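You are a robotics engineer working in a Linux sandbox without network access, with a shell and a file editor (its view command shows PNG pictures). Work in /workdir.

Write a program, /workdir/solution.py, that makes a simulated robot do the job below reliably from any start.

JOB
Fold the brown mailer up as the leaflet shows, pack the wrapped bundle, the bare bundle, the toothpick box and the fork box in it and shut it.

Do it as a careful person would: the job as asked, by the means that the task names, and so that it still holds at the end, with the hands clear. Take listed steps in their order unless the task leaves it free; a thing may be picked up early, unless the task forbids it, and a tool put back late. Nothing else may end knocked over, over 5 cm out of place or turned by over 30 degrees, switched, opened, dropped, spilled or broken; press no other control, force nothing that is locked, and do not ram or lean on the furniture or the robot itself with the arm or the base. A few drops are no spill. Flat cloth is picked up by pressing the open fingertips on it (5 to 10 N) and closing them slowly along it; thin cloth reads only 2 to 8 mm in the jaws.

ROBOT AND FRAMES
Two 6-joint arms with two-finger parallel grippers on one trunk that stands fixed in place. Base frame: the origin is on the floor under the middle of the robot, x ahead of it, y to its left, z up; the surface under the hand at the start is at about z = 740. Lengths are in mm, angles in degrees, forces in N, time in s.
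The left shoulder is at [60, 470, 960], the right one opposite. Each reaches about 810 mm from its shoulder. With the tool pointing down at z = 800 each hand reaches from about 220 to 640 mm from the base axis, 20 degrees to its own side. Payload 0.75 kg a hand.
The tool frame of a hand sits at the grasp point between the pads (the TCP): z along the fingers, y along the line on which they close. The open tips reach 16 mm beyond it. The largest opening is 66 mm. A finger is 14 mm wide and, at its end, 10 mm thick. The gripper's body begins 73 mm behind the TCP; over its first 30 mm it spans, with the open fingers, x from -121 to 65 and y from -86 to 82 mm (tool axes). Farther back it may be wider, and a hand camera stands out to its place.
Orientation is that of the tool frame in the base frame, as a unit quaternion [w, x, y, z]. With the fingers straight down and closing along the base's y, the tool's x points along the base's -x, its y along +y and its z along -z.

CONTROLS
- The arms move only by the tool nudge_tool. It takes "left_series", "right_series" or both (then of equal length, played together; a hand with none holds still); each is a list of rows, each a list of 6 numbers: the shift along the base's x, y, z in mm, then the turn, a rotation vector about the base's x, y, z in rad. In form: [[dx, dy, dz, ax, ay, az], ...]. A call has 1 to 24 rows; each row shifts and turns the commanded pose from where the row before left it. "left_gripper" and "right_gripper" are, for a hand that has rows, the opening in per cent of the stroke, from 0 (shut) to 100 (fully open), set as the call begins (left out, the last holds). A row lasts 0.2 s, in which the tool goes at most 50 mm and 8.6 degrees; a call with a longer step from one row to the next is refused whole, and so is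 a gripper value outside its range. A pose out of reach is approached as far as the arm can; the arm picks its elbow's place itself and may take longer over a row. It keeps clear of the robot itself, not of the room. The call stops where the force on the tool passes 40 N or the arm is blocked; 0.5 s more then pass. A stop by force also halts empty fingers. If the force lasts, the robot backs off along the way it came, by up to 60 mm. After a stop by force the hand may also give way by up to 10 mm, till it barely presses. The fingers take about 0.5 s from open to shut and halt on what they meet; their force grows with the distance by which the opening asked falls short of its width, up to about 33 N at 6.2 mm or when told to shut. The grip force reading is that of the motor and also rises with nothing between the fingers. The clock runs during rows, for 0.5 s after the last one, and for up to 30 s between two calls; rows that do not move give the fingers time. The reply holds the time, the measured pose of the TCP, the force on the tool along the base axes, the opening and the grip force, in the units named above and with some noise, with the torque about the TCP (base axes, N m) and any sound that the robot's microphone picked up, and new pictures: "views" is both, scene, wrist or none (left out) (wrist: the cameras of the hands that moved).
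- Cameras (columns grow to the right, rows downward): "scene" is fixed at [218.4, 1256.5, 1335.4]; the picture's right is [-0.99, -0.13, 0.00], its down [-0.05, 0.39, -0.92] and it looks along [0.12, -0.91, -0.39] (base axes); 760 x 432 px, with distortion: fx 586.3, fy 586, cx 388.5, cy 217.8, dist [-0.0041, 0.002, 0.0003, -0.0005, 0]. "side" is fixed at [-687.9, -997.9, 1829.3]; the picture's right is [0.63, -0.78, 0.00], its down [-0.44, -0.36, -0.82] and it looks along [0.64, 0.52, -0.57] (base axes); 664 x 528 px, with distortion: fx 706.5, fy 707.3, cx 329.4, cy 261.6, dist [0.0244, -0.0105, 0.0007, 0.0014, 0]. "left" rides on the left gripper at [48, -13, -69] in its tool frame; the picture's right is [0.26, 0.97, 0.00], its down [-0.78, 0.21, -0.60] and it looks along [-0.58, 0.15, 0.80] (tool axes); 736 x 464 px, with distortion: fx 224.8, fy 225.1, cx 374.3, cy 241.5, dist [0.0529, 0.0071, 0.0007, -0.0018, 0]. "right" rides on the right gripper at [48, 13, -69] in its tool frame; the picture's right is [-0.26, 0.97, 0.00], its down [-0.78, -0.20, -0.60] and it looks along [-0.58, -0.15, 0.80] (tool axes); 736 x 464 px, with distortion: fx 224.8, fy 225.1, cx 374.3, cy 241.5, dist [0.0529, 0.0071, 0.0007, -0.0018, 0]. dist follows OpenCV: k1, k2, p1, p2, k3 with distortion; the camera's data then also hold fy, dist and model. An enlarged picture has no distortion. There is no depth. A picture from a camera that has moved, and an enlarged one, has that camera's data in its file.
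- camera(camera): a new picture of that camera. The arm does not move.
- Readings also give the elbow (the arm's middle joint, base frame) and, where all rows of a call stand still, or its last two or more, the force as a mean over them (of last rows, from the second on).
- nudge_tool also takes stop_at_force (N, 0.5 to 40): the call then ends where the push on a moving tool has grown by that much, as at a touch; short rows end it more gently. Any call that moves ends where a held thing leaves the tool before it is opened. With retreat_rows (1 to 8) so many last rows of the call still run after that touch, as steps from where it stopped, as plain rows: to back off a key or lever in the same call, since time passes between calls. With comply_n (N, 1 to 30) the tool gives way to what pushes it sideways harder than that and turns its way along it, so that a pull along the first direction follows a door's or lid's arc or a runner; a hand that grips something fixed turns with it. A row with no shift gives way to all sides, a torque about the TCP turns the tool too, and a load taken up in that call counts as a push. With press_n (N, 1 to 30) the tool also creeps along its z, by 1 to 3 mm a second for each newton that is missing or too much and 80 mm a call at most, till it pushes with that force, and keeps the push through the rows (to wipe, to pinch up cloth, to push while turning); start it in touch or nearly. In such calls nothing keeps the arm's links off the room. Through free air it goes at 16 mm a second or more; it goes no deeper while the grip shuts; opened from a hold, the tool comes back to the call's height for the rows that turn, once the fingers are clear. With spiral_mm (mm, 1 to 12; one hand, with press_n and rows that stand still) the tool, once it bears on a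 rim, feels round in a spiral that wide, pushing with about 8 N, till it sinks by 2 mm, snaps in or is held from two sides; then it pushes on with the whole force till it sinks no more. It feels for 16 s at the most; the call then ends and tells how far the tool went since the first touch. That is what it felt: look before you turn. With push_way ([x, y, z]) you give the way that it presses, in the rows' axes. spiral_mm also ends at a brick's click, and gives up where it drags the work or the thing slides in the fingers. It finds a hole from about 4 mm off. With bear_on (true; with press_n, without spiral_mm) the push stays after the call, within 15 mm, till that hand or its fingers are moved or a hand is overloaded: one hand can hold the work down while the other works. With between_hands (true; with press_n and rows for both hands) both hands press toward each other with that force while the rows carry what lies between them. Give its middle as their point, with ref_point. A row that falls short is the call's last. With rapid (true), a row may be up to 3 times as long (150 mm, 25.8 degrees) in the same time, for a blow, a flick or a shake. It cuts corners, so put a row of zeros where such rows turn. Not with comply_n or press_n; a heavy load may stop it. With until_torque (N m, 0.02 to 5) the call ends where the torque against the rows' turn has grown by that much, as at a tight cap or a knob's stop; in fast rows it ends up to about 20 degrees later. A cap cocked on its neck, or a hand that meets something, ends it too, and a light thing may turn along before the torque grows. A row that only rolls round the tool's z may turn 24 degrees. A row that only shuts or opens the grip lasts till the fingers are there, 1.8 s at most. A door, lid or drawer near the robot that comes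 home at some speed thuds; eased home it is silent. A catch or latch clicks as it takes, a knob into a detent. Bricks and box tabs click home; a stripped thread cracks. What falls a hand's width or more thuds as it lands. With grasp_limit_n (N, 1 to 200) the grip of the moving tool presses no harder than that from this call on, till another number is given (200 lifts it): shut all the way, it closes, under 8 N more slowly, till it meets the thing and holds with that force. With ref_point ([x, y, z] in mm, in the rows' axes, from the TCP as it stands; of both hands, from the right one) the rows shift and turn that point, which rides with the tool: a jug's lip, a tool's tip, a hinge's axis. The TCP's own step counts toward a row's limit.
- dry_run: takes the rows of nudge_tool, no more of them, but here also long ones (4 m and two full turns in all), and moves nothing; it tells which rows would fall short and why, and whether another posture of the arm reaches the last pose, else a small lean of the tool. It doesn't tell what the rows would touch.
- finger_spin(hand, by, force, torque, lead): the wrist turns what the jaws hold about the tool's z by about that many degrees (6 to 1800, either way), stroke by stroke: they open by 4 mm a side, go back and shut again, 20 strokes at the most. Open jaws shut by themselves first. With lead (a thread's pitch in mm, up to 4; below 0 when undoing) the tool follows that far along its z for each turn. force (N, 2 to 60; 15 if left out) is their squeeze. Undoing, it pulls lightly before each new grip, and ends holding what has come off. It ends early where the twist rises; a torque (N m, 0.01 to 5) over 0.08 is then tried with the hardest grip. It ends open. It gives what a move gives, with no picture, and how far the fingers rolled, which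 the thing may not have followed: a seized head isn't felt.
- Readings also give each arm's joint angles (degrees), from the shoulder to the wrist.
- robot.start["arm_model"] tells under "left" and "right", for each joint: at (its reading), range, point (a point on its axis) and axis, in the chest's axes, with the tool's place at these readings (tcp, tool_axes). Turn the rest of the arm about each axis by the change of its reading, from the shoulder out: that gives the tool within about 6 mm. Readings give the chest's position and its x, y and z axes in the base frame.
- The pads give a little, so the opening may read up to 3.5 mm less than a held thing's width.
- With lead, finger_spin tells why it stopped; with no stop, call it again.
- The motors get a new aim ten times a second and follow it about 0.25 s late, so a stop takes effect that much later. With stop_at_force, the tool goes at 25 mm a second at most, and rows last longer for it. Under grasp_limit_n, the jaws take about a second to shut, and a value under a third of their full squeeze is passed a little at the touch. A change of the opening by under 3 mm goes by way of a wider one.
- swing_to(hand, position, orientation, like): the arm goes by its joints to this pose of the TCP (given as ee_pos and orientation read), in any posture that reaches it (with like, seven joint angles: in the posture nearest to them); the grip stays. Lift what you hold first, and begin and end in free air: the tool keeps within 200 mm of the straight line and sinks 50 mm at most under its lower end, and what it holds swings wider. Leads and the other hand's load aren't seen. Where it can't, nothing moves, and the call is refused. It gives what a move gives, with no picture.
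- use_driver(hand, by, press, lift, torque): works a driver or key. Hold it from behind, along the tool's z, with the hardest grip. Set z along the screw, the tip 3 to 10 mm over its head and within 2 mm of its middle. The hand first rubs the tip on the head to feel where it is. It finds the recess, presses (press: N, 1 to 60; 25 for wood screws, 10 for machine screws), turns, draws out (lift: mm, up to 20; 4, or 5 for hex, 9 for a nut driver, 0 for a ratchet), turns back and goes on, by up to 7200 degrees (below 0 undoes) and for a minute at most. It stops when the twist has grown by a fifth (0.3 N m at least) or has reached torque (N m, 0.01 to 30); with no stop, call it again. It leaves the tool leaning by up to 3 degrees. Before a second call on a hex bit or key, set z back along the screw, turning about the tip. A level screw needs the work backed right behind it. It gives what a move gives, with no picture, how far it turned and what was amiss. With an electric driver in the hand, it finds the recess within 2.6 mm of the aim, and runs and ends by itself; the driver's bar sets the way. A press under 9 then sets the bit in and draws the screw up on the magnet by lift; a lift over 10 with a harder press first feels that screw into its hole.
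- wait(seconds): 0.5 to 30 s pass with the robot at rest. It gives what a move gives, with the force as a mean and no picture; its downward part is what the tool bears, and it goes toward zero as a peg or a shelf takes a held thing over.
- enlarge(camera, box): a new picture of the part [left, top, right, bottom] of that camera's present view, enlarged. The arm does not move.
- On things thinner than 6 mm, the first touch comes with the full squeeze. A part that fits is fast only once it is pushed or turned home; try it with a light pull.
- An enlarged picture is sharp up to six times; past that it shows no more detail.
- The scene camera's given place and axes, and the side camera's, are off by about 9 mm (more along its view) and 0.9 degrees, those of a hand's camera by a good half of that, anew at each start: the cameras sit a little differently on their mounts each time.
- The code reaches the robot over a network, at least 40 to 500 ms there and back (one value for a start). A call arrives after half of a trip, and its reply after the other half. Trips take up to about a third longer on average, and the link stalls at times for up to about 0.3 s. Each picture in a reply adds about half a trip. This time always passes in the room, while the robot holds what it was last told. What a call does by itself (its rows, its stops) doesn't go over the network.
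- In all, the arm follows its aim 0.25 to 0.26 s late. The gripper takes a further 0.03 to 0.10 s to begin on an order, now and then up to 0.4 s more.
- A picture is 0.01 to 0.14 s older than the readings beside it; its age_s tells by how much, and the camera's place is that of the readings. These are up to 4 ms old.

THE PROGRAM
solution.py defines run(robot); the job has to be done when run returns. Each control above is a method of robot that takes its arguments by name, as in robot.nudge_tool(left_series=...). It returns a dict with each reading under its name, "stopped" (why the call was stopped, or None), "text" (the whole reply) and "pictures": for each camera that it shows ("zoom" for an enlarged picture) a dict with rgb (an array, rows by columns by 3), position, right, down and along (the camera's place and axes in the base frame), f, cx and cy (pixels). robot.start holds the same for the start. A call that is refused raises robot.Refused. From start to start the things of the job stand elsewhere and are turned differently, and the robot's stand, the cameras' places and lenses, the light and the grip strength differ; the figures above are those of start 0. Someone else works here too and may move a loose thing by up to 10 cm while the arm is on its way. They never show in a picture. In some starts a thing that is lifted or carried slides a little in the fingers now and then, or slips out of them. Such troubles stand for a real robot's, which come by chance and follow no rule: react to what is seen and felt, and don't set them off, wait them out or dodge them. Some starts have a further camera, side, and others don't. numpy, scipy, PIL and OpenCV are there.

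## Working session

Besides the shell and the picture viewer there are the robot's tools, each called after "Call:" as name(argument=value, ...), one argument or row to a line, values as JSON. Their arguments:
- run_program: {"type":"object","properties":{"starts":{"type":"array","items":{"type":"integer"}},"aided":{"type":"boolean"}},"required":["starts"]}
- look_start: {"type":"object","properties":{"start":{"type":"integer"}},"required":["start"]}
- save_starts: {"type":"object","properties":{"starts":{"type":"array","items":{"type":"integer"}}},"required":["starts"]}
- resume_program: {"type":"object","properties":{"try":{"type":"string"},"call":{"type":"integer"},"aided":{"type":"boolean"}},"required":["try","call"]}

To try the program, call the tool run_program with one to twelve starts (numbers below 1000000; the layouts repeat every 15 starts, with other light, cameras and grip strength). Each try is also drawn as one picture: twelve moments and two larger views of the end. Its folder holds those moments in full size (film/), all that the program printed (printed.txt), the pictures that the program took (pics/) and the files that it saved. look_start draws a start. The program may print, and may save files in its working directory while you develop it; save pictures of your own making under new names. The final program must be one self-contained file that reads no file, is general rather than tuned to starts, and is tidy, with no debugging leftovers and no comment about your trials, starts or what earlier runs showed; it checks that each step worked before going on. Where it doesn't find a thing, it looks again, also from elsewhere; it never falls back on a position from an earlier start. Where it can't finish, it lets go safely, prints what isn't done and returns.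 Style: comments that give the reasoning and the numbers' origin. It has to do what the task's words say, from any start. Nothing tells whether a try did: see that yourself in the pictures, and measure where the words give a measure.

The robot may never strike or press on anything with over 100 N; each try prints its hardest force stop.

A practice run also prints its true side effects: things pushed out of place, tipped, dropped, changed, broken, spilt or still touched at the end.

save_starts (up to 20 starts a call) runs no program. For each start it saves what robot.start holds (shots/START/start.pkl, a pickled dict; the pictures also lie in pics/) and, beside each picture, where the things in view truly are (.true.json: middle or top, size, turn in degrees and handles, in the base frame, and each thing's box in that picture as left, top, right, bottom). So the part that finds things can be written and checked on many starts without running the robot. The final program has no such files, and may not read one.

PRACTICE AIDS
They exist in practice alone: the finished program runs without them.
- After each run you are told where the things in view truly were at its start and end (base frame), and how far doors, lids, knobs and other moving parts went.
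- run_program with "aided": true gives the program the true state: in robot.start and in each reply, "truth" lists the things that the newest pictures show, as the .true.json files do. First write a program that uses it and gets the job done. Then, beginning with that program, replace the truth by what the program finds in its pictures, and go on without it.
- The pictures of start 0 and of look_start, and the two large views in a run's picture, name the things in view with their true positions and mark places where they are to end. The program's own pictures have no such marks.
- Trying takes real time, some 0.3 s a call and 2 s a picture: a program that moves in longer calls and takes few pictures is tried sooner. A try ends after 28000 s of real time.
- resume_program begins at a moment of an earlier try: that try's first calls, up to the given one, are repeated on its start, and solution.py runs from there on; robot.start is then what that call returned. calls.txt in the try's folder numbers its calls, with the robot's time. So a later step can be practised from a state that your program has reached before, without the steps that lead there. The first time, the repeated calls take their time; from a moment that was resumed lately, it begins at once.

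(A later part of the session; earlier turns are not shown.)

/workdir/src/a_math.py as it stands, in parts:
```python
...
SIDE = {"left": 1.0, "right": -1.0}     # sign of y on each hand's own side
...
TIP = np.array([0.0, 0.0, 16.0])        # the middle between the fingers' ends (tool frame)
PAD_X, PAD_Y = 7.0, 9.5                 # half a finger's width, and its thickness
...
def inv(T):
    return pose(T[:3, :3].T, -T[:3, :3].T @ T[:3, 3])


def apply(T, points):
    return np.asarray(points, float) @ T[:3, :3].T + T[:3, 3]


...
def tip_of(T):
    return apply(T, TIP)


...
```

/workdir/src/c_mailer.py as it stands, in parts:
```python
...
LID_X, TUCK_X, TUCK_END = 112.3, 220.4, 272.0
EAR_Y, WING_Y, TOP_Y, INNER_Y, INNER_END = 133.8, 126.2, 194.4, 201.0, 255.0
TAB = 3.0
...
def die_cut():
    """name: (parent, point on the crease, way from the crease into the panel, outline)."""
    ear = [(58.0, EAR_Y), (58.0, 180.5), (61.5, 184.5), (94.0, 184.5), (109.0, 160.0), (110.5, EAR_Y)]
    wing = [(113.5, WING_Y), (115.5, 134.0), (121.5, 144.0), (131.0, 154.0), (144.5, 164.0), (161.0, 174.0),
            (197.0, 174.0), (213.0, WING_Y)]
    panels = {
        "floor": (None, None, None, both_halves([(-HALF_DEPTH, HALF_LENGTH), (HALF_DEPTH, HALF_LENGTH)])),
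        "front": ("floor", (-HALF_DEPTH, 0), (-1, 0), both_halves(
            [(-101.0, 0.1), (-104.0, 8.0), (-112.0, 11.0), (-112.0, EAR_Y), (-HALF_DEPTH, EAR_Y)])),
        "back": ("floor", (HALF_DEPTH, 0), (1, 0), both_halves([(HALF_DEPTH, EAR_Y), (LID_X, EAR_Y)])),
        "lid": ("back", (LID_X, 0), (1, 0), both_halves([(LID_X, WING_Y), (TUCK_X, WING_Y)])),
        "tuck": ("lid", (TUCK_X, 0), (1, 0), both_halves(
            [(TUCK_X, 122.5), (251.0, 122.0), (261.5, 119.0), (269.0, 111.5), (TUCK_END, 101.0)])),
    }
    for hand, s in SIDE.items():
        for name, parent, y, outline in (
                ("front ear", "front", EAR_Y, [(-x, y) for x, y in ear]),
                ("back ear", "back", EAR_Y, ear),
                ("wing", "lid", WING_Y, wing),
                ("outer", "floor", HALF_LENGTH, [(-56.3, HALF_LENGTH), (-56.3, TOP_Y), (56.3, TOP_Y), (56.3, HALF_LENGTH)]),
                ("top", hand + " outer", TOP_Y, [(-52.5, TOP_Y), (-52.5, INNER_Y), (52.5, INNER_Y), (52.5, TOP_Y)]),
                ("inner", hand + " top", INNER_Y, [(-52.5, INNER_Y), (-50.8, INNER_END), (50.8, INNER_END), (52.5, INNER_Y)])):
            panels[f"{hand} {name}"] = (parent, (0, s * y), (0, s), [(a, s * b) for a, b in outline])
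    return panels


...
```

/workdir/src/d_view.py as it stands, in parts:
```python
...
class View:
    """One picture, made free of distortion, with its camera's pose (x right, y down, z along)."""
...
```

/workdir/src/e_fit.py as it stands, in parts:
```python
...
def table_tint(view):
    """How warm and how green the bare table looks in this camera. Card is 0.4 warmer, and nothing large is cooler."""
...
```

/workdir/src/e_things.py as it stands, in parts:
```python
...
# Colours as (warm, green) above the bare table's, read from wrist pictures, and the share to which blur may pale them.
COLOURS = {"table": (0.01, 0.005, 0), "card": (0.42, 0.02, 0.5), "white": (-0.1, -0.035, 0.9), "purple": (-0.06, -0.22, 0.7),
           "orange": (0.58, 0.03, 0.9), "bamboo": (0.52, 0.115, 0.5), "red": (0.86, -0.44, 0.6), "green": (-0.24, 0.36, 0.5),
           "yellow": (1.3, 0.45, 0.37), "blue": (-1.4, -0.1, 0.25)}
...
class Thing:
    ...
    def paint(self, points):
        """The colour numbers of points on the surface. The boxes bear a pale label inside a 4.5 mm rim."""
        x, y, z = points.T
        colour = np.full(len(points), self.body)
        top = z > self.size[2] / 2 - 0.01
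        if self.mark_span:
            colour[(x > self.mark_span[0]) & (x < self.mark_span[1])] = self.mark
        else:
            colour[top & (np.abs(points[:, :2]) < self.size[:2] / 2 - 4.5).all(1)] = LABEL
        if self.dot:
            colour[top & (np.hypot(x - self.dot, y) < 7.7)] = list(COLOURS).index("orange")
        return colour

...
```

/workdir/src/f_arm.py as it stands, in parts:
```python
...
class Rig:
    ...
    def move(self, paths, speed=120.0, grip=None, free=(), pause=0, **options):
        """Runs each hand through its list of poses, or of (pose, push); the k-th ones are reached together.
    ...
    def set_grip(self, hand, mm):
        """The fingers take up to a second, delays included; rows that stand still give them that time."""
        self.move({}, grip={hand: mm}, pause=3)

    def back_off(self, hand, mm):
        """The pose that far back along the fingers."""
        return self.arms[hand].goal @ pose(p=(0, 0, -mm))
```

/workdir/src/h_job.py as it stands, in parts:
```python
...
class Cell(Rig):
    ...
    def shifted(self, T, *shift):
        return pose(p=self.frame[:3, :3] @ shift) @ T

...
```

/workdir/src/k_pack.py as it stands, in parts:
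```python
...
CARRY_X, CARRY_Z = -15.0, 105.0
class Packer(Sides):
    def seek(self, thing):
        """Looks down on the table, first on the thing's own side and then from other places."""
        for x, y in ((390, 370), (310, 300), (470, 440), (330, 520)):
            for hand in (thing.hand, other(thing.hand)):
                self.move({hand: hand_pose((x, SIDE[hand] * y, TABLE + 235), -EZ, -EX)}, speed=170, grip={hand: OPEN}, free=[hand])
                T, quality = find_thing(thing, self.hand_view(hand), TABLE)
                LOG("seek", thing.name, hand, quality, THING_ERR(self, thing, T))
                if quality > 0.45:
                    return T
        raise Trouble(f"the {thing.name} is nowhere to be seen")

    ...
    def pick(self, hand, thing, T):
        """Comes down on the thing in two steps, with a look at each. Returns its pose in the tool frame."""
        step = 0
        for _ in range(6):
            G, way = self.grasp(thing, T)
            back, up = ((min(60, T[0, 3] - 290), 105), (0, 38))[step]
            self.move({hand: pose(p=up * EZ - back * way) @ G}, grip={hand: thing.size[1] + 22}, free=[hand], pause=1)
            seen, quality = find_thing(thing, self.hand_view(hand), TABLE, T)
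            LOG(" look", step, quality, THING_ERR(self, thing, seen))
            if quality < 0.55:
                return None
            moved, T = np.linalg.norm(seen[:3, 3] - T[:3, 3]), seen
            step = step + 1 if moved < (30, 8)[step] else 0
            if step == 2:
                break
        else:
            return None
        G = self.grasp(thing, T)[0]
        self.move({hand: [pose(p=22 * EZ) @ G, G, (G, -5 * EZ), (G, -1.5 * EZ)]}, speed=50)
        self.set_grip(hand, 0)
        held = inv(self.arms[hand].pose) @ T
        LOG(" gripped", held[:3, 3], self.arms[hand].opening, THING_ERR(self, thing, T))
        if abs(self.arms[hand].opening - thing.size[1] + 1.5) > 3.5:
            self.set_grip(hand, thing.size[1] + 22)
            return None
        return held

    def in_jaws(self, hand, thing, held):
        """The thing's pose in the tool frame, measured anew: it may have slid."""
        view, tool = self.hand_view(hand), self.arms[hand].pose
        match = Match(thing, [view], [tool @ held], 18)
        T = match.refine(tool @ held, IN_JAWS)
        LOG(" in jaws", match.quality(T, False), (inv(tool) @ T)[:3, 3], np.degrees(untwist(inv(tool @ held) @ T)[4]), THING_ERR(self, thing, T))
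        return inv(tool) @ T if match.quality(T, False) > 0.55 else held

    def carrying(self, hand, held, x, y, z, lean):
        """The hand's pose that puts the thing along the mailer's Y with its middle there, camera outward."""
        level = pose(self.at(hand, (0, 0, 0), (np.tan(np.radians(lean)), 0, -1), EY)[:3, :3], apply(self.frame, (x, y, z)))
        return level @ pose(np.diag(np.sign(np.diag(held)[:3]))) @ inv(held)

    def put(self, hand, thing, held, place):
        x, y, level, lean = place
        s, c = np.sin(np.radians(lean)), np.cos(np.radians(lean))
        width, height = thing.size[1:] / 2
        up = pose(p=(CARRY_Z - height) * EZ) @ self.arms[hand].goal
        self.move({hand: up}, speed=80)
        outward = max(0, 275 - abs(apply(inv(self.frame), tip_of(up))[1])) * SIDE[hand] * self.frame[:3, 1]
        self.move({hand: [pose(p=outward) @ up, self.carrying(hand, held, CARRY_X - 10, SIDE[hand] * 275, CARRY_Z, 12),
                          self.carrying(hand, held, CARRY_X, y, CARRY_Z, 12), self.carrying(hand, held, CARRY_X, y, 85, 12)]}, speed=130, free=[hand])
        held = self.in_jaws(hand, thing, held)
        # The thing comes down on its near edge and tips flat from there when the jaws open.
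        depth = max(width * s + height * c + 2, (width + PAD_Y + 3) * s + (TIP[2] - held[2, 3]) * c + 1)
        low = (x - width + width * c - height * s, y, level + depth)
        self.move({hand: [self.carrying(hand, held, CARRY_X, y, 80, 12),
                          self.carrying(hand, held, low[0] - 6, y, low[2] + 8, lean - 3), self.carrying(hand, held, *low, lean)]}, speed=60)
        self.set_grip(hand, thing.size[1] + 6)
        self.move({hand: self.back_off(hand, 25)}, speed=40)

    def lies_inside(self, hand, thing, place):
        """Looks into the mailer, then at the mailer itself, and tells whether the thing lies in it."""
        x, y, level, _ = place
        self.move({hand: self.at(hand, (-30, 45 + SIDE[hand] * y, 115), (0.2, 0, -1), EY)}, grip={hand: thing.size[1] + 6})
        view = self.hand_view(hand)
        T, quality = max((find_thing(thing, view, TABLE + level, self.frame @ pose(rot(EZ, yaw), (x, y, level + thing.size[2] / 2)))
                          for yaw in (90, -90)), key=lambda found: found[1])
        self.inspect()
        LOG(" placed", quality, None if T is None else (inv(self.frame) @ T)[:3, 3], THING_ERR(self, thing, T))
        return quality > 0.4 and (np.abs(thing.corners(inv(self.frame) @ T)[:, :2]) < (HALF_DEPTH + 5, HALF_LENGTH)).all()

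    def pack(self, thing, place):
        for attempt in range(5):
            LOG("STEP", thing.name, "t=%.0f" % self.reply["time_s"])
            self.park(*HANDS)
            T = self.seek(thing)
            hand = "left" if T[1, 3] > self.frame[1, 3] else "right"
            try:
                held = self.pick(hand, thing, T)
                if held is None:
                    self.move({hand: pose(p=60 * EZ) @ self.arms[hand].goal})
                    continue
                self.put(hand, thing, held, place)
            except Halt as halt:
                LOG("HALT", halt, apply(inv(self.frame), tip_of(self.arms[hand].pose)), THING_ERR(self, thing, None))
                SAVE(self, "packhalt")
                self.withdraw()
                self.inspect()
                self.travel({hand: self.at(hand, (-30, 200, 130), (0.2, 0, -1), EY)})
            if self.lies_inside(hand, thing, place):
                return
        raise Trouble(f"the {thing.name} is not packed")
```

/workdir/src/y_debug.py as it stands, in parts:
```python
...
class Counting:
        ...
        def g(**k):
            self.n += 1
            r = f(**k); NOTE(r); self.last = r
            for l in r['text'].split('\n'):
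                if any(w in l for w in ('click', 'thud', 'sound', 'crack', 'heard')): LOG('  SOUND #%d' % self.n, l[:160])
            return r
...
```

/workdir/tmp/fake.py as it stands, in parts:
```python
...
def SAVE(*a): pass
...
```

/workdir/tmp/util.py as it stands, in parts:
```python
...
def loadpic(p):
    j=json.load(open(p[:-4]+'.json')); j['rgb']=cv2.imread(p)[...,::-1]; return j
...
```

```bash
cd /workdir && cat src/i_walls.py src/j_sides.py
```

```text
FACE = np.array([PAD_X, 0, TIP[2]])      # the lower edge of the shut fingers' face on the camera's side
UPRIGHT = 68.0
STRIDE = 46.0


class Walls(Cell):
    def hold_down(self, hand, T, force=15.0):
        """Sets the shut fingers on the card at the pose T and presses."""
        self.move({hand: pose(p=25 * EZ) @ T}, grip={hand: 0}, free=[hand])
        self.move({hand: [T, (T, -force * EZ)]}, speed=30)

    def lift_edge(self, hand, crease, radius, rest, top, push):
        """Raises a panel by its cut edge from the angle `rest` to `top`, while the other hand holds the mailer.
        `crease` lies on the table with x from that edge to the crease. Returns the function that goes on along the arc.

        No finger gets under card that lies flat. So one of the spread fingers butts the edge and takes it 10 mm up by
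        friction; the hand rolls till the other finger's end is 6 mm below the card, and that one takes over as a ramp.
        """
        holder, way = other(hand), crease[:3, 0]
        held, press = self.arms[holder].goal, self.arms[holder].push
        half, level, low = STRIDE / 2 + PAD_Y, 0.0, np.degrees(10 / radius)

        def finger(angle, lean, roll=0.0, yaw=0.0, corner=0, up=6.0, gap=0.0):
            R = rot(EZ, -yaw) @ rot(EY, -lean) @ rot(EX, roll) @ np.diag([1.0, -1, -1])
            place = (-radius * np.cos(np.radians(angle)) - gap, corner * half, radius * np.sin(np.radians(angle)) + level)
            return crease @ pose(R, place - R @ (FACE - corner * half * EY - up * EZ))

        def bear(poses, forces, rise, speed):
            forces = np.broadcast_to(forces, len(poses))
            self.move({hand: [(T, force * way + rise * EZ) for T, force in zip(poses, forces)],
                       holder: [(held, press - 0.6 * force * way) for force in forces]}, speed=speed)

        def arc(angles, forces, rise=1.0):
            bear([finger(a, min(a - 1, 24), up=np.interp(a, (22, 45), (6, 8))) for a in angles], forces, rise, 40)

        def first(angle, gap=0.0, roll=-2):
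            return finger(angle, -5, roll, 3, 1, 0, gap)

        def ahead():
            """Without card to bear on, each newton of the push carries the fingers about 2.5 mm on."""
            return (tip_of(self.arms[hand].pose) - tip_of(self.arms[hand].goal)) @ way

        def walk():
            nonlocal level, radius
            self.move({hand: first(low, 9)}, speed=60, grip={hand: STRIDE}, free=[hand])
            self.move({hand: [first(0, 7), (first(0, 7), -7 * EZ)]}, speed=20)
            level = np.clip(apply(self.arms[hand].pose, FACE - half * EY)[2] - TABLE, -6, 4)
            self.move({hand: [(first(0, 7), -2 * EZ), (first(0), -2 * EZ)]}, speed=15)
            bear([first(0)], push, -1, 10)
            LOG("butt", level, ahead())
            if ahead() > 1.5 * push:
                return False
            radius -= np.clip(ahead(), -3, 3)
            bear([first(0.9 * low), first(low, roll=5.3), finger(low, -5, 5.3, 0, 1, 0), finger(low, -5, 5.3, -3, -1)], push, 0, 20)
            bear([finger(1.2 * low, 0, 0, -3, -1), finger(1.6 * low, 4)], push, 0.5, 40)
            LOG("lift", ahead(), ANG(self.reply))
            return ahead() < 1.5 * push
        if rest > 6:
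            self.move({hand: finger(rest, min(rest - 1, 24), gap=14)}, speed=60, grip={hand: STRIDE}, free=[hand])
            bear([finger(rest, min(rest - 1, 24))], push / 2, 0, 15)
        else:
            for _ in range(4):
                if walk():
                    break
                bear([finger(2 * low, 0), finger(2 * low, 0, gap=14)], 0, 0, 40)
            else:
                raise Halt("an edge keeps slipping off the fingers")
        angles = steps(max(rest, 1.6 * low), top, 5)
        arc(angles, np.interp(angles, (10, 30), (0.7 * push, push - 3)))
        return arc

    def berth(self):
        """Where the flat blank is worked on: the left hand just reaches its back wall, and the robot's stand leaves
        the right one room at its front edge. Sideways it moves 10 mm at most, for the things that lie beside it."""
        y = self.frame[1, 3]
        return on_table(383, y + np.clip(30 - y, -10, 10), 0)

    def raise_front_edge(self):
        hold = self.at("left", (103, 45, CARD), (0, -0.15, -1))
        self.travel({"left": pose(p=70 * EZ) @ hold, "right": self.at("right", (-125, 110, 110), across=EX)})
        self.hold_down("left", hold)
        self.angles["rock"] = rest = self.angles["back"]
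        if rest > 28:
            return
        self.move({"right": self.at("right", (-130, 0, 50 + 2 * rest), across=EX)})
        arc = self.lift_edge("right", self.frame @ pose(p=HALF_DEPTH * EX), HALF_DEPTH + 112, rest, 66, 6)
        self.wait(20)
        arc(steps(66, 34, 5), 1, 0)
        self.move({"right": self.shifted(self.arms["right"].goal, -22, 0, -5)}, speed=25)

    def fold_front_wall(self):
        def grip(angle, frame, x=-86.0):
            return self.on("right", "front", {"front": angle}, (x, 95, 0), (1, -0.22, 0), EY, frame=frame)

        def slanted(tilt, x):
            raised = tilted(self.frame, tilt)
            front = panel_poses(raised, self.angles)["front"]
            return front @ turn_about(np.array([-99.0, 0, 0]), EY, max(0, 22 - rest)) @ inv(front) @ grip(rest, raised, x)
        rest, tilt = self.angles["front"], max(self.angles["rock"], 35)
        self.move({"right": slanted(tilt, -132)}, grip={"right": 60}, free=["right"])
        if not self.look(["right"], {"rock": tilt, "back": tilt}) or self.angles["rock"] < 26:
            raise Halt("the front edge has not stayed up")
        flat, rest, tilt = self.frame, self.angles["front"], self.angles["rock"]
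        home = on_table(361, flat[1, 3], 4)
        self.move({"right": [slanted(tilt, -128), slanted(tilt, -86)]}, speed=60)
        self.pinch("right")
        self.move({"left": [self.arms["left"].goal, self.back_off("left", 50), self.at("left", (0, 230, 170))]})
        first = max(rest, 40)
        self.move({"right": [grip(a, tilted(flat, tilt)) for a in steps(max(rest, 22), first, 8)]}, speed=50)
        self.move({"right": [(grip(first + s * (80 - first), tilted(flat, tilt * (1 - s))), -4 * EZ) for s in steps(0, 1, 0.2)]}, speed=50)
        self.move({"right": [(grip(80 + 25 * s, blend(flat, home, s)), -3 * EZ) for s in steps(0, 1, 0.2)]}, speed=50)
        self.frame = home
        self.angles.update(rock=0.0, front=80.0)
        self.move({"right": [(grip(a, home), -6 * EZ) for a in steps(105, 131, 6)]}, speed=50)
        self.wait(40)
        self.move({"right": [grip(a, home) for a in steps(131, 80, 8)]}, speed=50)

    def pinch(self, hand):
        """Shuts the jaws on card, on which they read 1.6 to 2.8 mm."""
        self.set_grip(hand, 0)
        LOG("pinch", self.arms[hand].opening, ANG(self.reply))
        if not 0.8 < self.arms[hand].opening < 8:
            raise Halt("the jaws missed the card")

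    def fold_back_wall(self):
        def grip(angle, y=102.0, roll=0.0):
            return self.on("left", "tuck", {"back": angle}, (242, y, 0), -EY, (1, 0, -roll))
        # A little high and rolled, the hand keeps its rail and bracket 10 mm above the things on the table.
        self.move({"left": [grip(self.angles["back"] + 25, 200), grip(self.angles["back"] + 4, 150, 0.12)]}, grip={"left": 60}, free=["left"])
        if not self.look(["left"], {"back": self.angles["back"], "front": 80.0}, tolerance=0.15) or self.angles["back"] < 20:
            raise Halt("the lid is not where it can be gripped")
        rest = self.angles["back"] + 6
        self.move({"left": [grip(rest - 2, 145, 0.12), grip(rest - 2, roll=0.12), grip(rest)]}, speed=60)
        self.pinch("left")
        self.set_grip("right", 24)
        self.move({"right": self.back_off("right", 55)})
        self.move({"right": self.at("right", (0, 40, 85), (0.25, 0, -1), EX)}, grip={"right": 0})
        self.hold_down("right", self.at("right", (0, 25, CARD), (0.25, 0, -1), EX))
        self.move({"left": [grip(a) for a in steps(rest, 90, 6)]}, speed=60)
        self.move({"left": [(grip(90), -8 * EZ)], "right": [self.arms["right"].goal]}, speed=60)
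        self.move({"right": [self.back_off("right", 70), self.at("right", (-60, 260, 130), across=(0, 1, 0))]})
        self.angles["back"] = 77.0
        self.move({"left": [(grip(a), -8 * EZ) for a in steps(90, 133, 6)]}, speed=60)
        LOG(ANG(self.reply))
        self.wait(40)
        self.move({"left": [(grip(a), -4 * EZ) for a in steps(133, 80, 6)]}, speed=60)
        self.move({"left": grip(80)})
        self.set_grip("left", 50)
        self.move({"left": self.back_off("left", 60)})
        self.move({"left": self.shifted(self.arms["left"].goal, -100, 60, 0)})

    def fold_long_walls(self):
        if self.angles["front"] < UPRIGHT or self.angles["rock"] > 4:
            if self.angles["front"] < 20 and self.angles["back"] < 45 and not self.lies_at(self.berth(), 20, 6):
                self.line_up(self.berth())
            self.raise_front_edge()
            self.fold_front_wall()
        else:
            T = self.at("right", (22, 25, CARD), (0, -0.2, -1), EX)
            self.travel({"right": pose(p=130 * EZ) @ T, "left": self.at("left", (0, 230, 170))})
            self.hold_down("right", T)
        self.fold_back_wall()


HEEL = np.array([-PAD_X, 0, TIP[2]])
CROOK = np.array([-PAD_X, 0, LEDGE])


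class Sides(Walls):
    def hold_floor(self, hand, y=35.0):
        T = self.at(hand, (-3, y, CARD), (0.25, -0.1, -1), EX)
        self.travel({hand: pose(p=85 * EZ) @ T})
        self.hold_down(hand, T, 20.0)

    def leave_floor(self, hand):
        T = self.arms[hand].goal
        self.move({hand: [T, pose(p=85 * EZ) @ T]}, speed=90)
        self.park(hand)

    def ear_finger(self, hand, wall, angle, gap=0.0):
        """The shut fingers' end against the outer face of an ear that stands at this angle."""
        along, across = ((0.15, -0.1 - angle / 700, -1), -EX) if wall == "front" else ((0.2, -1.05 - angle / 900, -1), -EX)
        R = self.at(hand, (0, 0, 0), along, across)[:3, :3]
        ear = panel_poses(self.frame, {**self.angles, f"{hand} {wall} ear": angle})[f"{hand} {wall} ear"]
        stout = np.abs(ear[:3, 2] @ R[:, :2]) @ (PAD_X, PAD_Y)
        x = (HALF_DEPTH + 29) * (-1 if wall == "front" else 1)
        return pose(R, apply(ear, (x, SIDE[hand] * (EAR_Y + 36), -CARD / 2 - stout - gap)) - R @ TIP)

    def fold_ears(self, hand):
        self.park(hand)
        self.hold_floor(other(hand))
        for wall in ("front", "back"):
            rest = self.angles[f"{hand} {wall} ear"]
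            if rest > UPRIGHT:
                continue
            first = self.ear_finger(hand, wall, rest, 12)
            self.travel({hand: first @ pose(p=(0, 0, -70))})
            self.move({hand: first}, speed=80)
            self.move({hand: [self.ear_finger(hand, wall, a) for a in steps(rest, 134, 12)]}, speed=50)
            LOG(hand, wall, ANG(self.reply))
            self.wait(10)
            self.move({hand: [self.ear_finger(hand, wall, a) for a in steps(134, 62, 12)]}, speed=50)
            self.move({hand: self.back_off(hand, 70)}, speed=90)
        self.park(hand)
        self.leave_floor(other(hand))

    def fold_side(self, hand):
        self.park(hand)
        self.hold_floor(other(hand), 80)
        self.raise_side(hand)
        self.roll_side(hand)
        self.shut_side(hand)
        self.park(hand)
        self.leave_floor(other(hand))

    def raise_side(self, hand):
        s, radius, rest = SIDE[hand], INNER_END + TAB - HALF_LENGTH, self.angles[f"{hand} outer"]
        if rest > 6:
            self.travel({hand: self.at(hand, (0, 271, 100), across=-EY)}, STRIDE)
        else:
            self.travel({hand: self.at(hand, (0, 240, 40), across=-EY)}, STRIDE)
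            self.move({hand: [self.at(hand, (0, y, 10), across=-EY) for y in (240, 282)]}, speed=50)
        self.lift_edge(hand, self.frame @ pose(rot(EZ, -90 * s), s * HALF_LENGTH * EY), radius, rest, max(45, rest + 7), 4)
        if rest < 20 and not self.shows(hand, {f"{hand} outer": 36.0, f"{hand} top": 10.0, f"{hand} inner": 10.0}):
            raise Halt("the side flap has slipped off the fingers")
        self.set_grip(hand, 0)
        LOG("45", ANG(self.reply))

    def side_finger(self, hand, y, z, lean, point, x=-25.0):
        """The shut fingers at a side wall, the camera inward and the wrist leaning outward."""
        return self.at(hand, (x, y, z), (0, -np.tan(np.radians(lean)), -1), -EY, point)

    def on_inner_wall(self, hand, angle, radius, push, z=64.0):
        """Pushes the inner wall, turned in by this angle from upright, at that far from its crease."""
        c, s = np.cos(np.radians(angle)), np.sin(np.radians(angle))
        T = self.side_finger(hand, 135 - radius * s + CARD / 2 * c, z + radius * c + CARD / 2 * s, 38, FACE if angle < 52 else HEEL)
        return T, push * self.frame[:3, :3] @ (0, -SIDE[hand] * c, -s)

    def roll_side(self, hand):
        radius = INNER_END - HALF_LENGTH - 10
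        self.move({hand: [self.side_finger(hand, HALF_LENGTH + 1.5 + radius * np.cos(a), radius * np.sin(a), 24 + 14 * s, FACE, -25 * s)
                          for s in steps(0, 1, 0.2) for a in [np.radians(45 + 45 * s)]]}, speed=70)
        LOG("up", ANG(self.reply))
        self.move({hand: [self.on_inner_wall(hand, *step, z=61) for step in ((20, 45, 0), (40, 42, 2), (65, 34, 4), (90, 29, 6))]}, speed=40)
        LOG("over", ANG(self.reply))
        self.move({hand: [self.on_inner_wall(hand, *step) for step in ((110, 26, 8), (125, 25, 9), (140, 25, 10))]}, speed=30)
        LOG("down", ANG(self.reply))

    def lean_on(self, paths, **options):
        """A move under a heavy push. The joints' friction can lift the reading to the robot's 40 N stop."""
        for _ in range(3):
            try:
                return self.move(paths, **options)
            except Halt:
                pass

    def shut_side(self, hand):
        held = self.arms[other(hand)].goal
        self.clicks = 0
        for attempt in range(4):
            for lean in (38, 30, 23, 17, 12, 7, 2, -2, -6, -9, -12, -14, -16) + (-16,) * 8:
                T = self.side_finger(hand, np.interp(lean, (0, 38), (123, 133)), np.interp(lean, (-16, 38), (58, 66)), lean, CROOK)
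                force = self.frame[:3, :3] @ (0, SIDE[hand] * np.interp(lean, (10, 38), (15, 0)), -np.interp(lean, (0, 38), (28, 20)))
                self.lean_on({hand: (T, force), other(hand): (held, -20 * EZ - 0.6 * force * (1, 1, 0))}, speed=20)
                self.wait(4)
                crook = apply(inv(self.frame) @ self.arms[hand].pose, CROOK)
                if lean in (38, 12, -6, -16): LOG(lean, crook, np.round(self.arms[hand].force).astype(int), ANG(self.reply))
                if self.clicks >= 2 or crook[2] < 52:
                    break
            self.lean_on({hand: (T, force / 3), other(hand): (held, -20 * EZ)}, speed=20)
            if self.clicks >= 2:
                break
            self.lean_on({hand: [(self.side_finger(hand, 124, 74, 5, CROOK), force * (0.5, 0.5, 0)), self.on_inner_wall(hand, 145, 25, 9)]}, speed=30)
            LOG("again", ANG(self.reply))
        self.move({hand: [self.side_finger(hand, 120, 66, -6, CROOK), self.side_finger(hand, 118, 80, 3, CROOK), self.side_finger(hand, 118, 76, 3, TIP)]}, speed=60)
        if self.clicks >= 2:
            LOG("locked", ANG(self.reply))
            T = self.side_finger(hand, 131, 60, 0, TIP, -15)
            self.lean_on({hand: [self.shifted(T, 0, 0, 12), T, (T, -20 * EZ)]}, speed=30)
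            self.wait(12)
            LOG("hem", apply(inv(self.frame), tip_of(self.arms[hand].pose)), ANG(self.reply))
            self.lean_on({hand: T}, speed=30)
        self.move({hand: self.side_finger(hand, 135, 125, 3, CROOK, -35)}, speed=60)
```

```bash
cd /workdir && cat src/e_shape.py; ls runs/080_start314/pics | tail -8; cat tmp/util.py | head -40; cat tmp/t_things.py
```

```text
def dense_outline(name):
    corners = np.array(PANELS[name][3], float)
    points = [a + s * (b - a) for a, b in zip(corners, np.roll(corners, -1, 0)) for s in steps(0, 1, 25 / np.linalg.norm(b - a))]
    return np.column_stack([points, np.zeros(len(points))])


OUTLINES = {name: dense_outline(name) for name in NAMES}


def tilted(frame, degrees):
    """The floor's frame when it is raised about the back crease."""
    return frame @ turn_about(np.array([HALF_DEPTH, 0, CARD / 2]), EY, degrees)


def moved(state, name, by):
    """A state (frame on the table, angles) with one thing changed. "rock" is the floor's tilt about the back crease;
    "lift" raises the floor while the back wall stays."""
    frame, angles = state
    if name in ("x", "y", "yaw"):
        return frame @ pose(rot(EZ, by * (name == "yaw")), (by * (name == "x"), by * (name == "y"), 0)), angles
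    return frame, {**angles, **{part: angles[part] + by for part in (("rock", "back") if name == "lift" else (name,))}}


class Silhouette:
    """Compares the mailer's shape with the card-coloured areas of some pictures, at half size."""

    def __init__(self, views, frame):
        self.views, self.maps = views, []
        for view in views:
            warm, green = view.warm[::2, ::2] - view.tint[0], view.green[::2, ::2] - view.tint[1]
            # The card tints its own shadow, the more the deeper that is; the robot is darker than any shaded table.
            light = view.light[::2, ::2] - view.bright
            least = np.interp(light, (-1.3, -1.0, -0.8, -0.5), (0.45, 0.36, 0.27, 0.19))
            card = (warm > least) & (warm < 0.8) & (np.abs(green - 0.02) < 0.09)
            ground = (warm < least - 0.03) & (light > -0.88)
            size = 2 * np.linalg.norm(view.pose[:3, 3] - frame[:3, 3]) / view.K[0, 0]
            self.maps.append((card.astype(np.float32) - ground, size))

    def masks(self, state):
        poses = panel_poses(tilted(state[0], state[1]["rock"]), state[1])
        points = np.concatenate([apply(poses[name], OUTLINES[name]) for name in NAMES])
        ends = np.cumsum([len(OUTLINES[name]) for name in NAMES])[:-1]
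        for view, (card, _) in zip(self.views, self.maps):
            mask = np.zeros(card.shape, np.uint8)
            for outline in np.split(np.clip(view.project(points)[0] * 4, -30000, 30000).astype(np.int32), ends):
                cv2.fillPoly(mask, [outline], 1, shift=3)
            yield mask

    def score(self, state):
        """The area of card that the shape covers, less that of other things (mm^2)."""
        return sum(card[mask > 0].sum() * size ** 2 for mask, (card, size) in zip(self.masks(state), self.maps))

    def misfit(self, state):
        """The share of a 20 mm band on either side of the shape's outline that has the wrong colour."""
        wrong = seen = 0.0
        for mask, (card, size) in zip(self.masks(state), self.maps):
            depth = (cv2.distanceTransform(mask, cv2.DIST_L2, 3) - cv2.distanceTransform(1 - mask, cv2.DIST_L2, 3)) * size
            band = (np.abs(depth) > 4) & (np.abs(depth) < 20)
            wrong += (card * depth < 0)[band].sum() * size ** 2
            seen += (card != 0)[band].sum() * size ** 2
        return wrong / seen if seen > 3000 else 1.0

    def search(self, state, ranges):
        """Scans one unknown after another, ever more finely. A change must gain 25 mm^2 for each mm or degree,
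        so what no picture shows stays as expected."""
        change = dict.fromkeys(ranges, 0.0)
        for scale in (1, 0.6, 0.25, 0.08):
            for name, reach in ranges.items():
                tries = [by for by in np.arange(-6, 7) / 6 * scale * reach if by == 0 or self.possible(moved(state, name, by), name)]
                by = max(tries, key=lambda by: self.score(moved(state, name, by)) - 25 * abs(change[name] + by))
                state, change[name] = moved(state, name, by), change[name] + by
        return state

    @staticmethod
    def possible(state, name):
        angles = state[1]
        return -2 <= angles.get("rock" if name == "lift" else name, 0) <= 140 and angles["rock"] <= max(angles["back"], 0) + 5


def find_mailer(views, states, loose):
    """The mailer's state and its misfit, from some likely states; `loose` names the creases that may differ from them."""
    shape = Silhouette(views, states[0][0])

    def search(state, reach, wide):
        names = ["lift" if name == "back" and state[1]["rock"] > 4 else name for name in loose]
        place = {"x": reach, "y": reach, "yaw": reach / 3}
        return shape.search(state, {**place, **dict.fromkeys(names, 30)} if wide else {**dict.fromkeys(names, 30), **place})
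    best = search(states[0], 18, False)
    for reach, wide, enough in ((18, False, 0.015), (60, True, 0.03), (120, True, 0.06)):
        if shape.misfit(best) > enough:
            others = [search(state, reach, wide) for state in (states + [best] if wide else states[1:])]
            best = max([best] + others, key=lambda state: shape.score(state) + 600 * (state is best))
    frame, angles = best
    raised = angles["rock"] > 4
    angle_sd = {name: 5.0 if name in loose else 3.0 if name in ("front", "back") and angles[name] > 10 else 1.0 for name in HINGES}
    fit = Fit(views, tilted(frame, angles["rock"]), angles, spread(4, (0.1, 3, 1.5)) if raised else spread((4, 4, 0.3), (0.1, 0.3, 1.5)),
              angle_sd, [spread(1.5, 0.25 if view.K[0, 0] < 400 else 0.03) for view in views], (8, 5, 3, 3))
    rock = np.degrees(np.arcsin(-fit.frame[2, 0])) * raised
    frame = fit.frame @ inv(tilted(np.eye(4), rock))
    state = on_table(*frame[:2, 3], yaw_of(frame)), {**fit.angles, "rock": rock}
    return state, shape.misfit(state)
325_left.json
325_left.png
327_left.json
327_left.png
329_left.json
329_left.png
331_zoom.json
331_zoom.png
import json, glob, pickle, sys
sys.path.insert(0,'/workdir/tmp')
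for _f in sorted(glob.glob('/workdir/src/[a-y]_*.py')): exec(compile(open(_f).read(),_f,'exec'))
np.set_printoptions(precision=2,suppress=True,linewidth=200)
def loadpic(p):
    j=json.load(open(p[:-4]+'.json')); j['rgb']=cv2.imread(p)[...,::-1]; return j
def true_frame(things):
    T={t['name']:t for t in things}
    c=np.array(T['brown mailer']['centre'][:2]); yaw=np.radians(T['brown mailer']['yaw']+90)
    F={'left inner wall':(0,201),'right inner wall':(0,-201),'left outer wall':(0,137.2),'right outer wall':(0,-137.2),'left wall top':(0,194.4),'right wall top':(0,-194.4),'front wall':(-55.5,0),'back wall':(55.5,0),'left front ear':(-84.7,133.8),'right front ear':(-84.7,-133.8),'left back ear':(84.7,133.8),'right back ear':(84.7,-133.8)}
    A=[(0,0)];B=[c]
    for n,p in F.items():
        if 'brown mailer '+n in T: A.append(p);B.append(T['brown mailer '+n]['pivot'][:2])
    A=np.array(A,float);B=np.array(B,float); a=A-A.mean(0); b=B-B.mean(0)
    yaw=np.arctan2((a[:,0]*b[:,1]-a[:,1]*b[:,0]).sum(),(a*b).sum()); R=rot(EZ,np.degrees(yaw))
    return pose(R,np.append(B.mean(0)-R[:2,:2]@A.mean(0),740))
def draw(view,frame,angles,im=None,col=(0,255,0),scale=1):
    if im is None: im=cv2.resize(np.ascontiguousarray(view.rgb[...,::-1]),None,fx=scale,fy=scale,interpolation=cv2.INTER_CUBIC)
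    P=panel_poses(frame,angles)
    for n in NAMES:
        c=np.array(PANELS[n][3],float); pts=np.concatenate([np.linspace(a,b,12) for a,b in zip(c,np.roll(c,-1,0))])
        W=apply(P[n],np.c_[pts,np.zeros(len(pts))]); uv,d=view.project(W)
        k,t=cast(P,view.pose[:3,3],W-view.pose[:3,3]); vis=(t>0.985)&(d>5)
        uv=(uv+0.5)*scale-0.5
        for i in range(len(uv)-1):
            if vis[i] and vis[i+1] and np.abs(uv[i:i+2]).max()<5000: cv2.line(im,tuple(np.round(uv[i]*8).astype(int)),tuple(np.round(uv[i+1]*8).astype(int)),col,1,cv2.LINE_AA,3)
    return im
def tile(ims,cols,path,w=None):
    w=w or ims[0].shape[1]; h=int(ims[0].shape[0]*w/ims[0].shape[1])
    def fit(m):
        k=min(w/m.shape[1],h/m.shape[0]); m=cv2.resize(m,(int(m.shape[1]*k),int(m.shape[0]*k)),interpolation=cv2.INTER_AREA); o=np.zeros((h,w,3),np.uint8); o[:m.shape[0],:m.shape[1]]=m; return o
    ims=[fit(m) for m in ims]
    while len(ims)%cols: ims.append(np.zeros_like(ims[0]))
    cv2.imwrite(path,np.vstack([np.hstack(ims[i:i+cols]) for i in range(0,len(ims),cols)]))
def load_shot(p):
    d=pickle.load(open(p,'rb')); V=[]
    for v in d['views']:
        K=v['K']; T=v['pose']
        w=View(dict(rgb=cv2.imdecode(v['png'],1),f=K[0,0],fy=K[1,1],cx=K[0,2],cy=K[1,2],right=T[:3,0],down=T[:3,1],along=T[:3,2],position=T[:3,3])); w.tint=v['tint']; V.append(w)
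    d['V']=V; d['tangles']={**d['states'][0][1],**{k:v for k,v in d['true'].items() if k in HINGES}}
exec(open('/workdir/tmp/items.py').read())
TH={t.name:t for t in THINGS}
for run in sys.argv[1:]:
  D=pickle.load(open(f'/workdir/runs/{run}/data.pkl','rb')); tint={}; out={}
  for d in D:
    v=mkview(d); th=TH[d['name']]; tt=d['truth'][d['name']]; T0=tpose(tt)
    if d['tag']=='lookout' and d['hand'] not in tint: tint[d['hand']]=table_tint(v)
    v.tint=tint[d['hand']]; t0=time.time()
    if d['tag'] in('lookout','near','above','lost'):
        T,q=find_thing(th,v,TABLE)
        if T is None: s='NONE'
        else: e=inv(T0)@T; s='%s %.0f q%.2f'%(np.round(e[:2,3]).astype(int),(yaw_of(e)+90)%180-90,q); last=T
    else:
        G=d['tool']@pose(np.diag([-1.,1,-1]),(0,0,12))
        if th.mark_span and (inv(T0)@last)[0,0]<0: G=G@pose(rot(EZ,180))
        m=Match(th,[v],[G],14); T=m.refine(G,IN_JAWS); e=untwist(inv(G)@T)
        s='%s %.0f (true %s) q%.2f'%(np.round(e[:3]).astype(int),np.degrees(e[4]),np.round(apply(inv(G),tt['centre'])).astype(int),m.quality(T))
    out.setdefault(d['name'][:4],[]).append(d['tag'][0]+d['tag'][-1]+' '+s)
  print(run,'%.1fs'%(time.time()-t0))
  for k,v in out.items(): print(' ',k,' | '.join(v))
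```

```bash
cd /workdir && cat > tmp/t40.py <<'E'
exec(open('/workdir/tmp/util.py').read())
import os
for p in sorted(glob.glob('runs/080_start314/pics/*_left.png'))[-2:]:
    v=View(loadpic(p)); v0=View(loadpic('runs/080_start314/pics/000_left.png')) if os.path.exists('runs/080_start314/pics/000_left.png') else v
    tint=table_tint(v0); w=v.warm-tint[0]; g=v.green-tint[1]
    m=(w>0.2)&(v.light>v.bright-0.4)
    n,lab,st,c=cv2.connectedComponentsWithStats(m.astype(np.uint8))
    print(p,tint)
    for k in range(1,n):
        if st[k,4]>30: print(st[k],np.percentile(w[lab==k],(10,50,90)),np.median(g[lab==k]),np.median(v.rgb[lab==k],0))
cv2.imwrite('tmp/p.png',v.rgb[...,::-1])
E
python3 tmp/t40.py
```

```text
runs/080_start314/pics/327_left.png [0.09 0.01]
[361 147  21  23 334] [0.29 0.54 0.56] 0.027341291 [202. 153. 105.]
runs/080_start314/pics/329_left.png [0.09 0.01]
[386  15  44  16  53] [0.22 0.32 0.4 ] -0.0019679815 [187. 149. 115.]
[ 393   27   43   57 1794] [0.38 0.45 0.48] 0.026763842 [224. 178. 129.]
```

```bash
cd /workdir && mkdir -p bak/c12a && cp src/*.py bak/c12a/ && python3 - <<'E'
import re
def sub(f,a,b,n=1):
    s=open(f).read(); assert s.count(a)>=1,(f,a); s=s.replace(a,b) if n==0 else s.replace(a,b,n); open(f,'w').write(s)
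f='src/e_things.py'
sub(f,'"card": (0.42, 0.02, 0.5), "white"','"brown": (0.58, 0.03, 0.36), "white"')
sub(f,'''           "orange": (0.58, 0.03, 0.9), "bamboo"''','''           "bamboo"''')
sub(f,'list(COLOURS).index("orange")','list(COLOURS).index("brown")')
f='src/k_pack.py'
sub(f,'if quality > 0.45:','if quality > 0.4:')
sub(f,'if quality < 0.55:','if quality < 0.5:')
s=open(f).read()
a=s.index('    def put(self'); b=s.index('    def lies_inside')
s=s[:a]+'''    def route(self, hand, thing, held):
        """From where the hand grips the thing to above the table beside the mailer. The thing goes low, where a slip
        does no harm, and turns only once its ends sweep 35 mm clear of the lid's wing."""
        G, side = self.arms[hand].goal, SIDE[hand] * max(275, WING_END + 35 + thing.size[0] / 2)
        outward = SIDE[hand] * max(0, abs(side) - abs(apply(inv(self.frame), tip_of(G))[1]))
        return [G, self.shifted(G, 0, 0, 45), self.shifted(G, 0, outward, 45),
                *(self.carrying(hand, held, CARRY_X - 10, side, z, 12) for z in (60, CARRY_Z))]

    def put(self, hand, thing, held, place, route):
        x, y, level, lean = place
        s, c = np.sin(np.radians(lean)), np.cos(np.radians(lean))
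        width, height = thing.size[1:] / 2
        self.move({hand: route[1]}, speed=60)
        self.move({hand: route[2:] + [self.carrying(hand, held, CARRY_X, y, z, 12) for z in (CARRY_Z, 85)]}, speed=130, free=[hand])
        held = self.in_jaws(hand, thing, held)
        # The thing comes down on its near edge and tips flat from there when the jaws open.
        depth = max(width * s + height * c + 2, (width + PAD_Y + 3) * s + (TIP[2] - held[2, 3]) * c + 1)
        low = (x - width + width * c - height * s, y, level + depth)
        self.move({hand: [self.carrying(hand, held, CARRY_X, y, 80, 12),
                          self.carrying(hand, held, low[0] - 6, y, low[2] + 8, lean - 3), self.carrying(hand, held, *low, lean)]}, speed=60)
        self.let_go(hand, thing)

    def let_go(self, hand, thing):
        self.set_grip(hand, thing.size[1] + 6)
        self.move({hand: self.back_off(hand, 25)}, speed=40)

    def holds(self, hand, thing):
        return abs(self.arms[hand].opening - thing.size[1] + 1.5) < 3.5

    def put_back(self, hand, thing, held, route):
        """Lays a thing down where it was taken, by the way it came."""
        here = tip_of(self.arms[hand].pose)
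        y = apply(inv(self.frame), here)[1]
        if abs(y) < 260:
            self.move({hand: [self.carrying(hand, held, CARRY_X, y, CARRY_Z, 12), *route[:0:-1]]}, speed=90)
        self.move({hand: [route[1], self.shifted(route[0], 0, 0, 3)]}, speed=60)
        self.let_go(hand, thing)

'''+s[b:]
s=s.replace('''        if abs(self.arms[hand].opening - thing.size[1] + 1.5) > 3.5:
''','''        if not self.holds(hand, thing):
''')
s=s.replace('''        here = tip_of(self.arms[hand].pose)
        y = apply(inv(self.frame), here)[1]
''','''        y = apply(inv(self.frame), tip_of(self.arms[hand].pose))[1]
''')
s=s.replace('''            try:
                held = self.pick(hand, thing, T)''','''            route = None
            try:
                held = self.pick(hand, thing, T)''')
s=s.replace('''                self.put(hand, thing, held, place)
            except Halt as halt:''','''                route = self.route(hand, thing, held)
                self.put(hand, thing, held, place, route)
            except Trouble as halt:''')
s=s.replace('''                SAVE(self, "packhalt")
''','''                SAVE(self, "packhalt")
                if route and self.holds(hand, thing):
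                    self.put_back(hand, thing, held, route)
''')
open(f,'w').write(s)
sub('src/c_mailer.py','EAR_Y, WING_Y, TOP_Y, INNER_Y, INNER_END = 133.8, 126.2, 194.4, 201.0, 255.0','EAR_Y, WING_Y, WING_END, TOP_Y, INNER_Y, INNER_END = 133.8, 126.2, 174.0, 194.4, 201.0, 255.0')
sub('src/c_mailer.py','(161.0, 174.0),\n            (197.0, 174.0)','(161.0, WING_END),\n            (197.0, WING_END)')
E
cat tmp/dry.py tmp/fake.py; cat tmp/t_clear.py | head -40
```

```text
# whole job with an ideal robot: clearance warnings for a start frame
exec(open('/workdir/tmp/fake.py').read())
def THING_ERR(*a): return ''
def ANG(*a): return ''
def BIAS(*a): pass
_LOG0=LOG
def LOG(*a):
    if str(a[0]).strip().startswith(('NEAR','STEP','HALT')): _LOG0(*a)
def look(s,hands,expected=None,mishaps=(),tolerance=0):
    s.angles.update(expected or {})
    if 'left outer' in (expected or {}): s.angles.update(front=84,back=84)
    return True
Job.look=look; Job.hand_view=lambda s,h:None; Job.in_jaws=lambda s,h,t,held:held
Job.shows=lambda *a:True
Job.pinch=lambda s,h:s.set_grip(h,2)
lay=int(sys.argv[1]); st=pickle.load(open('/workdir/shots/%d/start.pkl'%lay,'rb'))
tr={t['name']:t for f in glob.glob('/workdir/shots/%d/pics/*.true.json'%lay) for t in (lambda d:d if isinstance(d,list) else d['things'])(json.load(open(f)))}
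def place_of(th):
    t=tr[th.name]; return pose(rot(EZ,t['yaw']+(90 if t['size'][1]>t['size'][0] else 0)),t['centre'])
def find_thing(thing,view,level,guess=None): return (guess if guess is not None else place_of(thing)),0.9
class R: start=st
j=Job(R); j.robot=Fake(j); m=tr['brown mailer']; j.frame=on_table(*m['centre'][:2],(m['yaw']+180)%180-90)
og=Job.set_grip
def sg(s,h,mm):
    og(s,h,mm)
    if mm==0 and s.__dict__.get('w'): s.robot.g[h]=s.arms[h].opening=s.w-1.5
Job.set_grip=sg
op=Job.pick
def pk(s,h,th,T): s.w=th.size[1]; r=op(s,h,th,T); s.w=0; return r
Job.pick=pk
ow=Job.wait
def wt(s,t): ow(s,t); s.clicks=2 if sys._getframe(1).f_code.co_name=='shut_side' and sys._getframe(1).f_locals['lean']<-15 else 0
Job.wait=wt
CHECK[0]=0; j.move({h:j.at(h,*LOOKOUTS[0]) for h in HANDS}); CHECK[0]=1
y=j.frame[1,3]; j.line_up(on_table(383,y+np.clip(30-y,-10,10),0)); j.fold(); j.fill(); j.close(); print('calls',j.robot.n,'time',j.robot.t)
# dry run of steps with an ideal robot: prints the clearance warnings
exec(open('/workdir/tmp/geom.py').read())
def LOG(*a): print(*[np.round(x,1) if isinstance(x,(np.ndarray,float)) else x for x in a])
def SNAP(*a,**k): pass
def TRACE(*a): pass
def SAVE(*a): pass
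class Fake:
    n=0; t=0
    def __init__(s,j): s.j=j; s.g={h:a.opening for h,a in j.arms.items()}
    def reply(s):
        r={'stopped':None,'text':'','time_s':s.t,'truth':[]}
        for h,a in s.j.arms.items():
            T=a.chain.forward(a.aim); x,y,z,w=Rotation.from_matrix(T[:3,:3]).as_quat()
            r.update({h+'_orientation':[w,x,y,z],h+'_ee_pos':T[:3,3],h+'_joint angles':np.insert(a.aim,2,0),h+'_opening':s.g[h],h+'_ft_force':[0,0,0]})
        return r
    def nudge_tool(s,**k):
        s.n+=1; s.t+=0.8+0.2*len(k['left_series'])
        for h in HANDS:
            R=np.array(k[h+'_series']); assert np.linalg.norm(R[:,:3],axis=1).max()<50 and np.degrees(np.linalg.norm(R[:,3:],axis=1).max())<8.6, ('row too long',h,np.round(R,2))
            if h+'_gripper' in k: s.g[h]=k[h+'_gripper']*.66
        return s.reply()
    def wait(s,seconds): s.t+=seconds; return s.reply()
def fake(cls,path,frame=None):
    class R: start={}; Refused=Exception
    j=LOAD(cls,R,path); j.robot=Fake(j)
    if frame is not None:
        for a in j.arms.values(): a.aim=a.chain.inverse(frame@inv(j.frame)@a.goal)-a.offset; a.joints=a.aim.copy(); a.sent=a.command(a.aim)
        j.frame=frame
    return j
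exec(open('/workdir/tmp/fake.py').read())
st=pickle.load(open('/workdir/shots/5/start.pkl','rb'))
class R: start=st
j=Job(R); j.robot=Fake(j); j.frame=on_table(361,35,4)
def C(h,T,g): return cloud(h,j.arms[h].chain,j.arms[h].chain.inverse(T),g)
for ang,roll,X in ((32,0,242),(32,0.2,242),(36,0.2,242),(36,0.1,242),(36,0,242),(38,0,242),(36,0.1,248)):
    T=j.on("left","tuck",{"back":ang},(X,102,0),-EY,(1,0,-roll)); c=C('left',T,60)
    print(ang,roll,X,{k:round(P[:,2].min()-TABLE) for k,P in c.items() if P[:,2].min()-TABLE<50})
j.frame=on_table(372,37,4)
A={k:90.0 for k in HINGES}; A.update({'front':83.5,'back':83.5,'lid':0,'tuck':0,'left wing':0,'right wing':0}); P=panel_poses(j.frame,A)
for hz in (6,13):
  for lean in (22,25,27,30):
    held=pose(p=(0,0,hz)); x,y,level=33,0,3; s,c=np.sin(np.radians(lean)),np.cos(np.radians(lean)); w,h=13,10
    T=j.carrying('left',held,x-w+w*c-h*s,y,level+w*s+h*c+2,lean); c=C('left',T,32)
    print(hz,lean,{k:(round(card_gap(Q,P)[0]),card_gap(Q,P)[1]) for k,Q in c.items() if card_gap(Q,P)[0]<14},'rail-lid',round(card_gap(c['rail'],P,['lid','back','tuck'])[0]))
```

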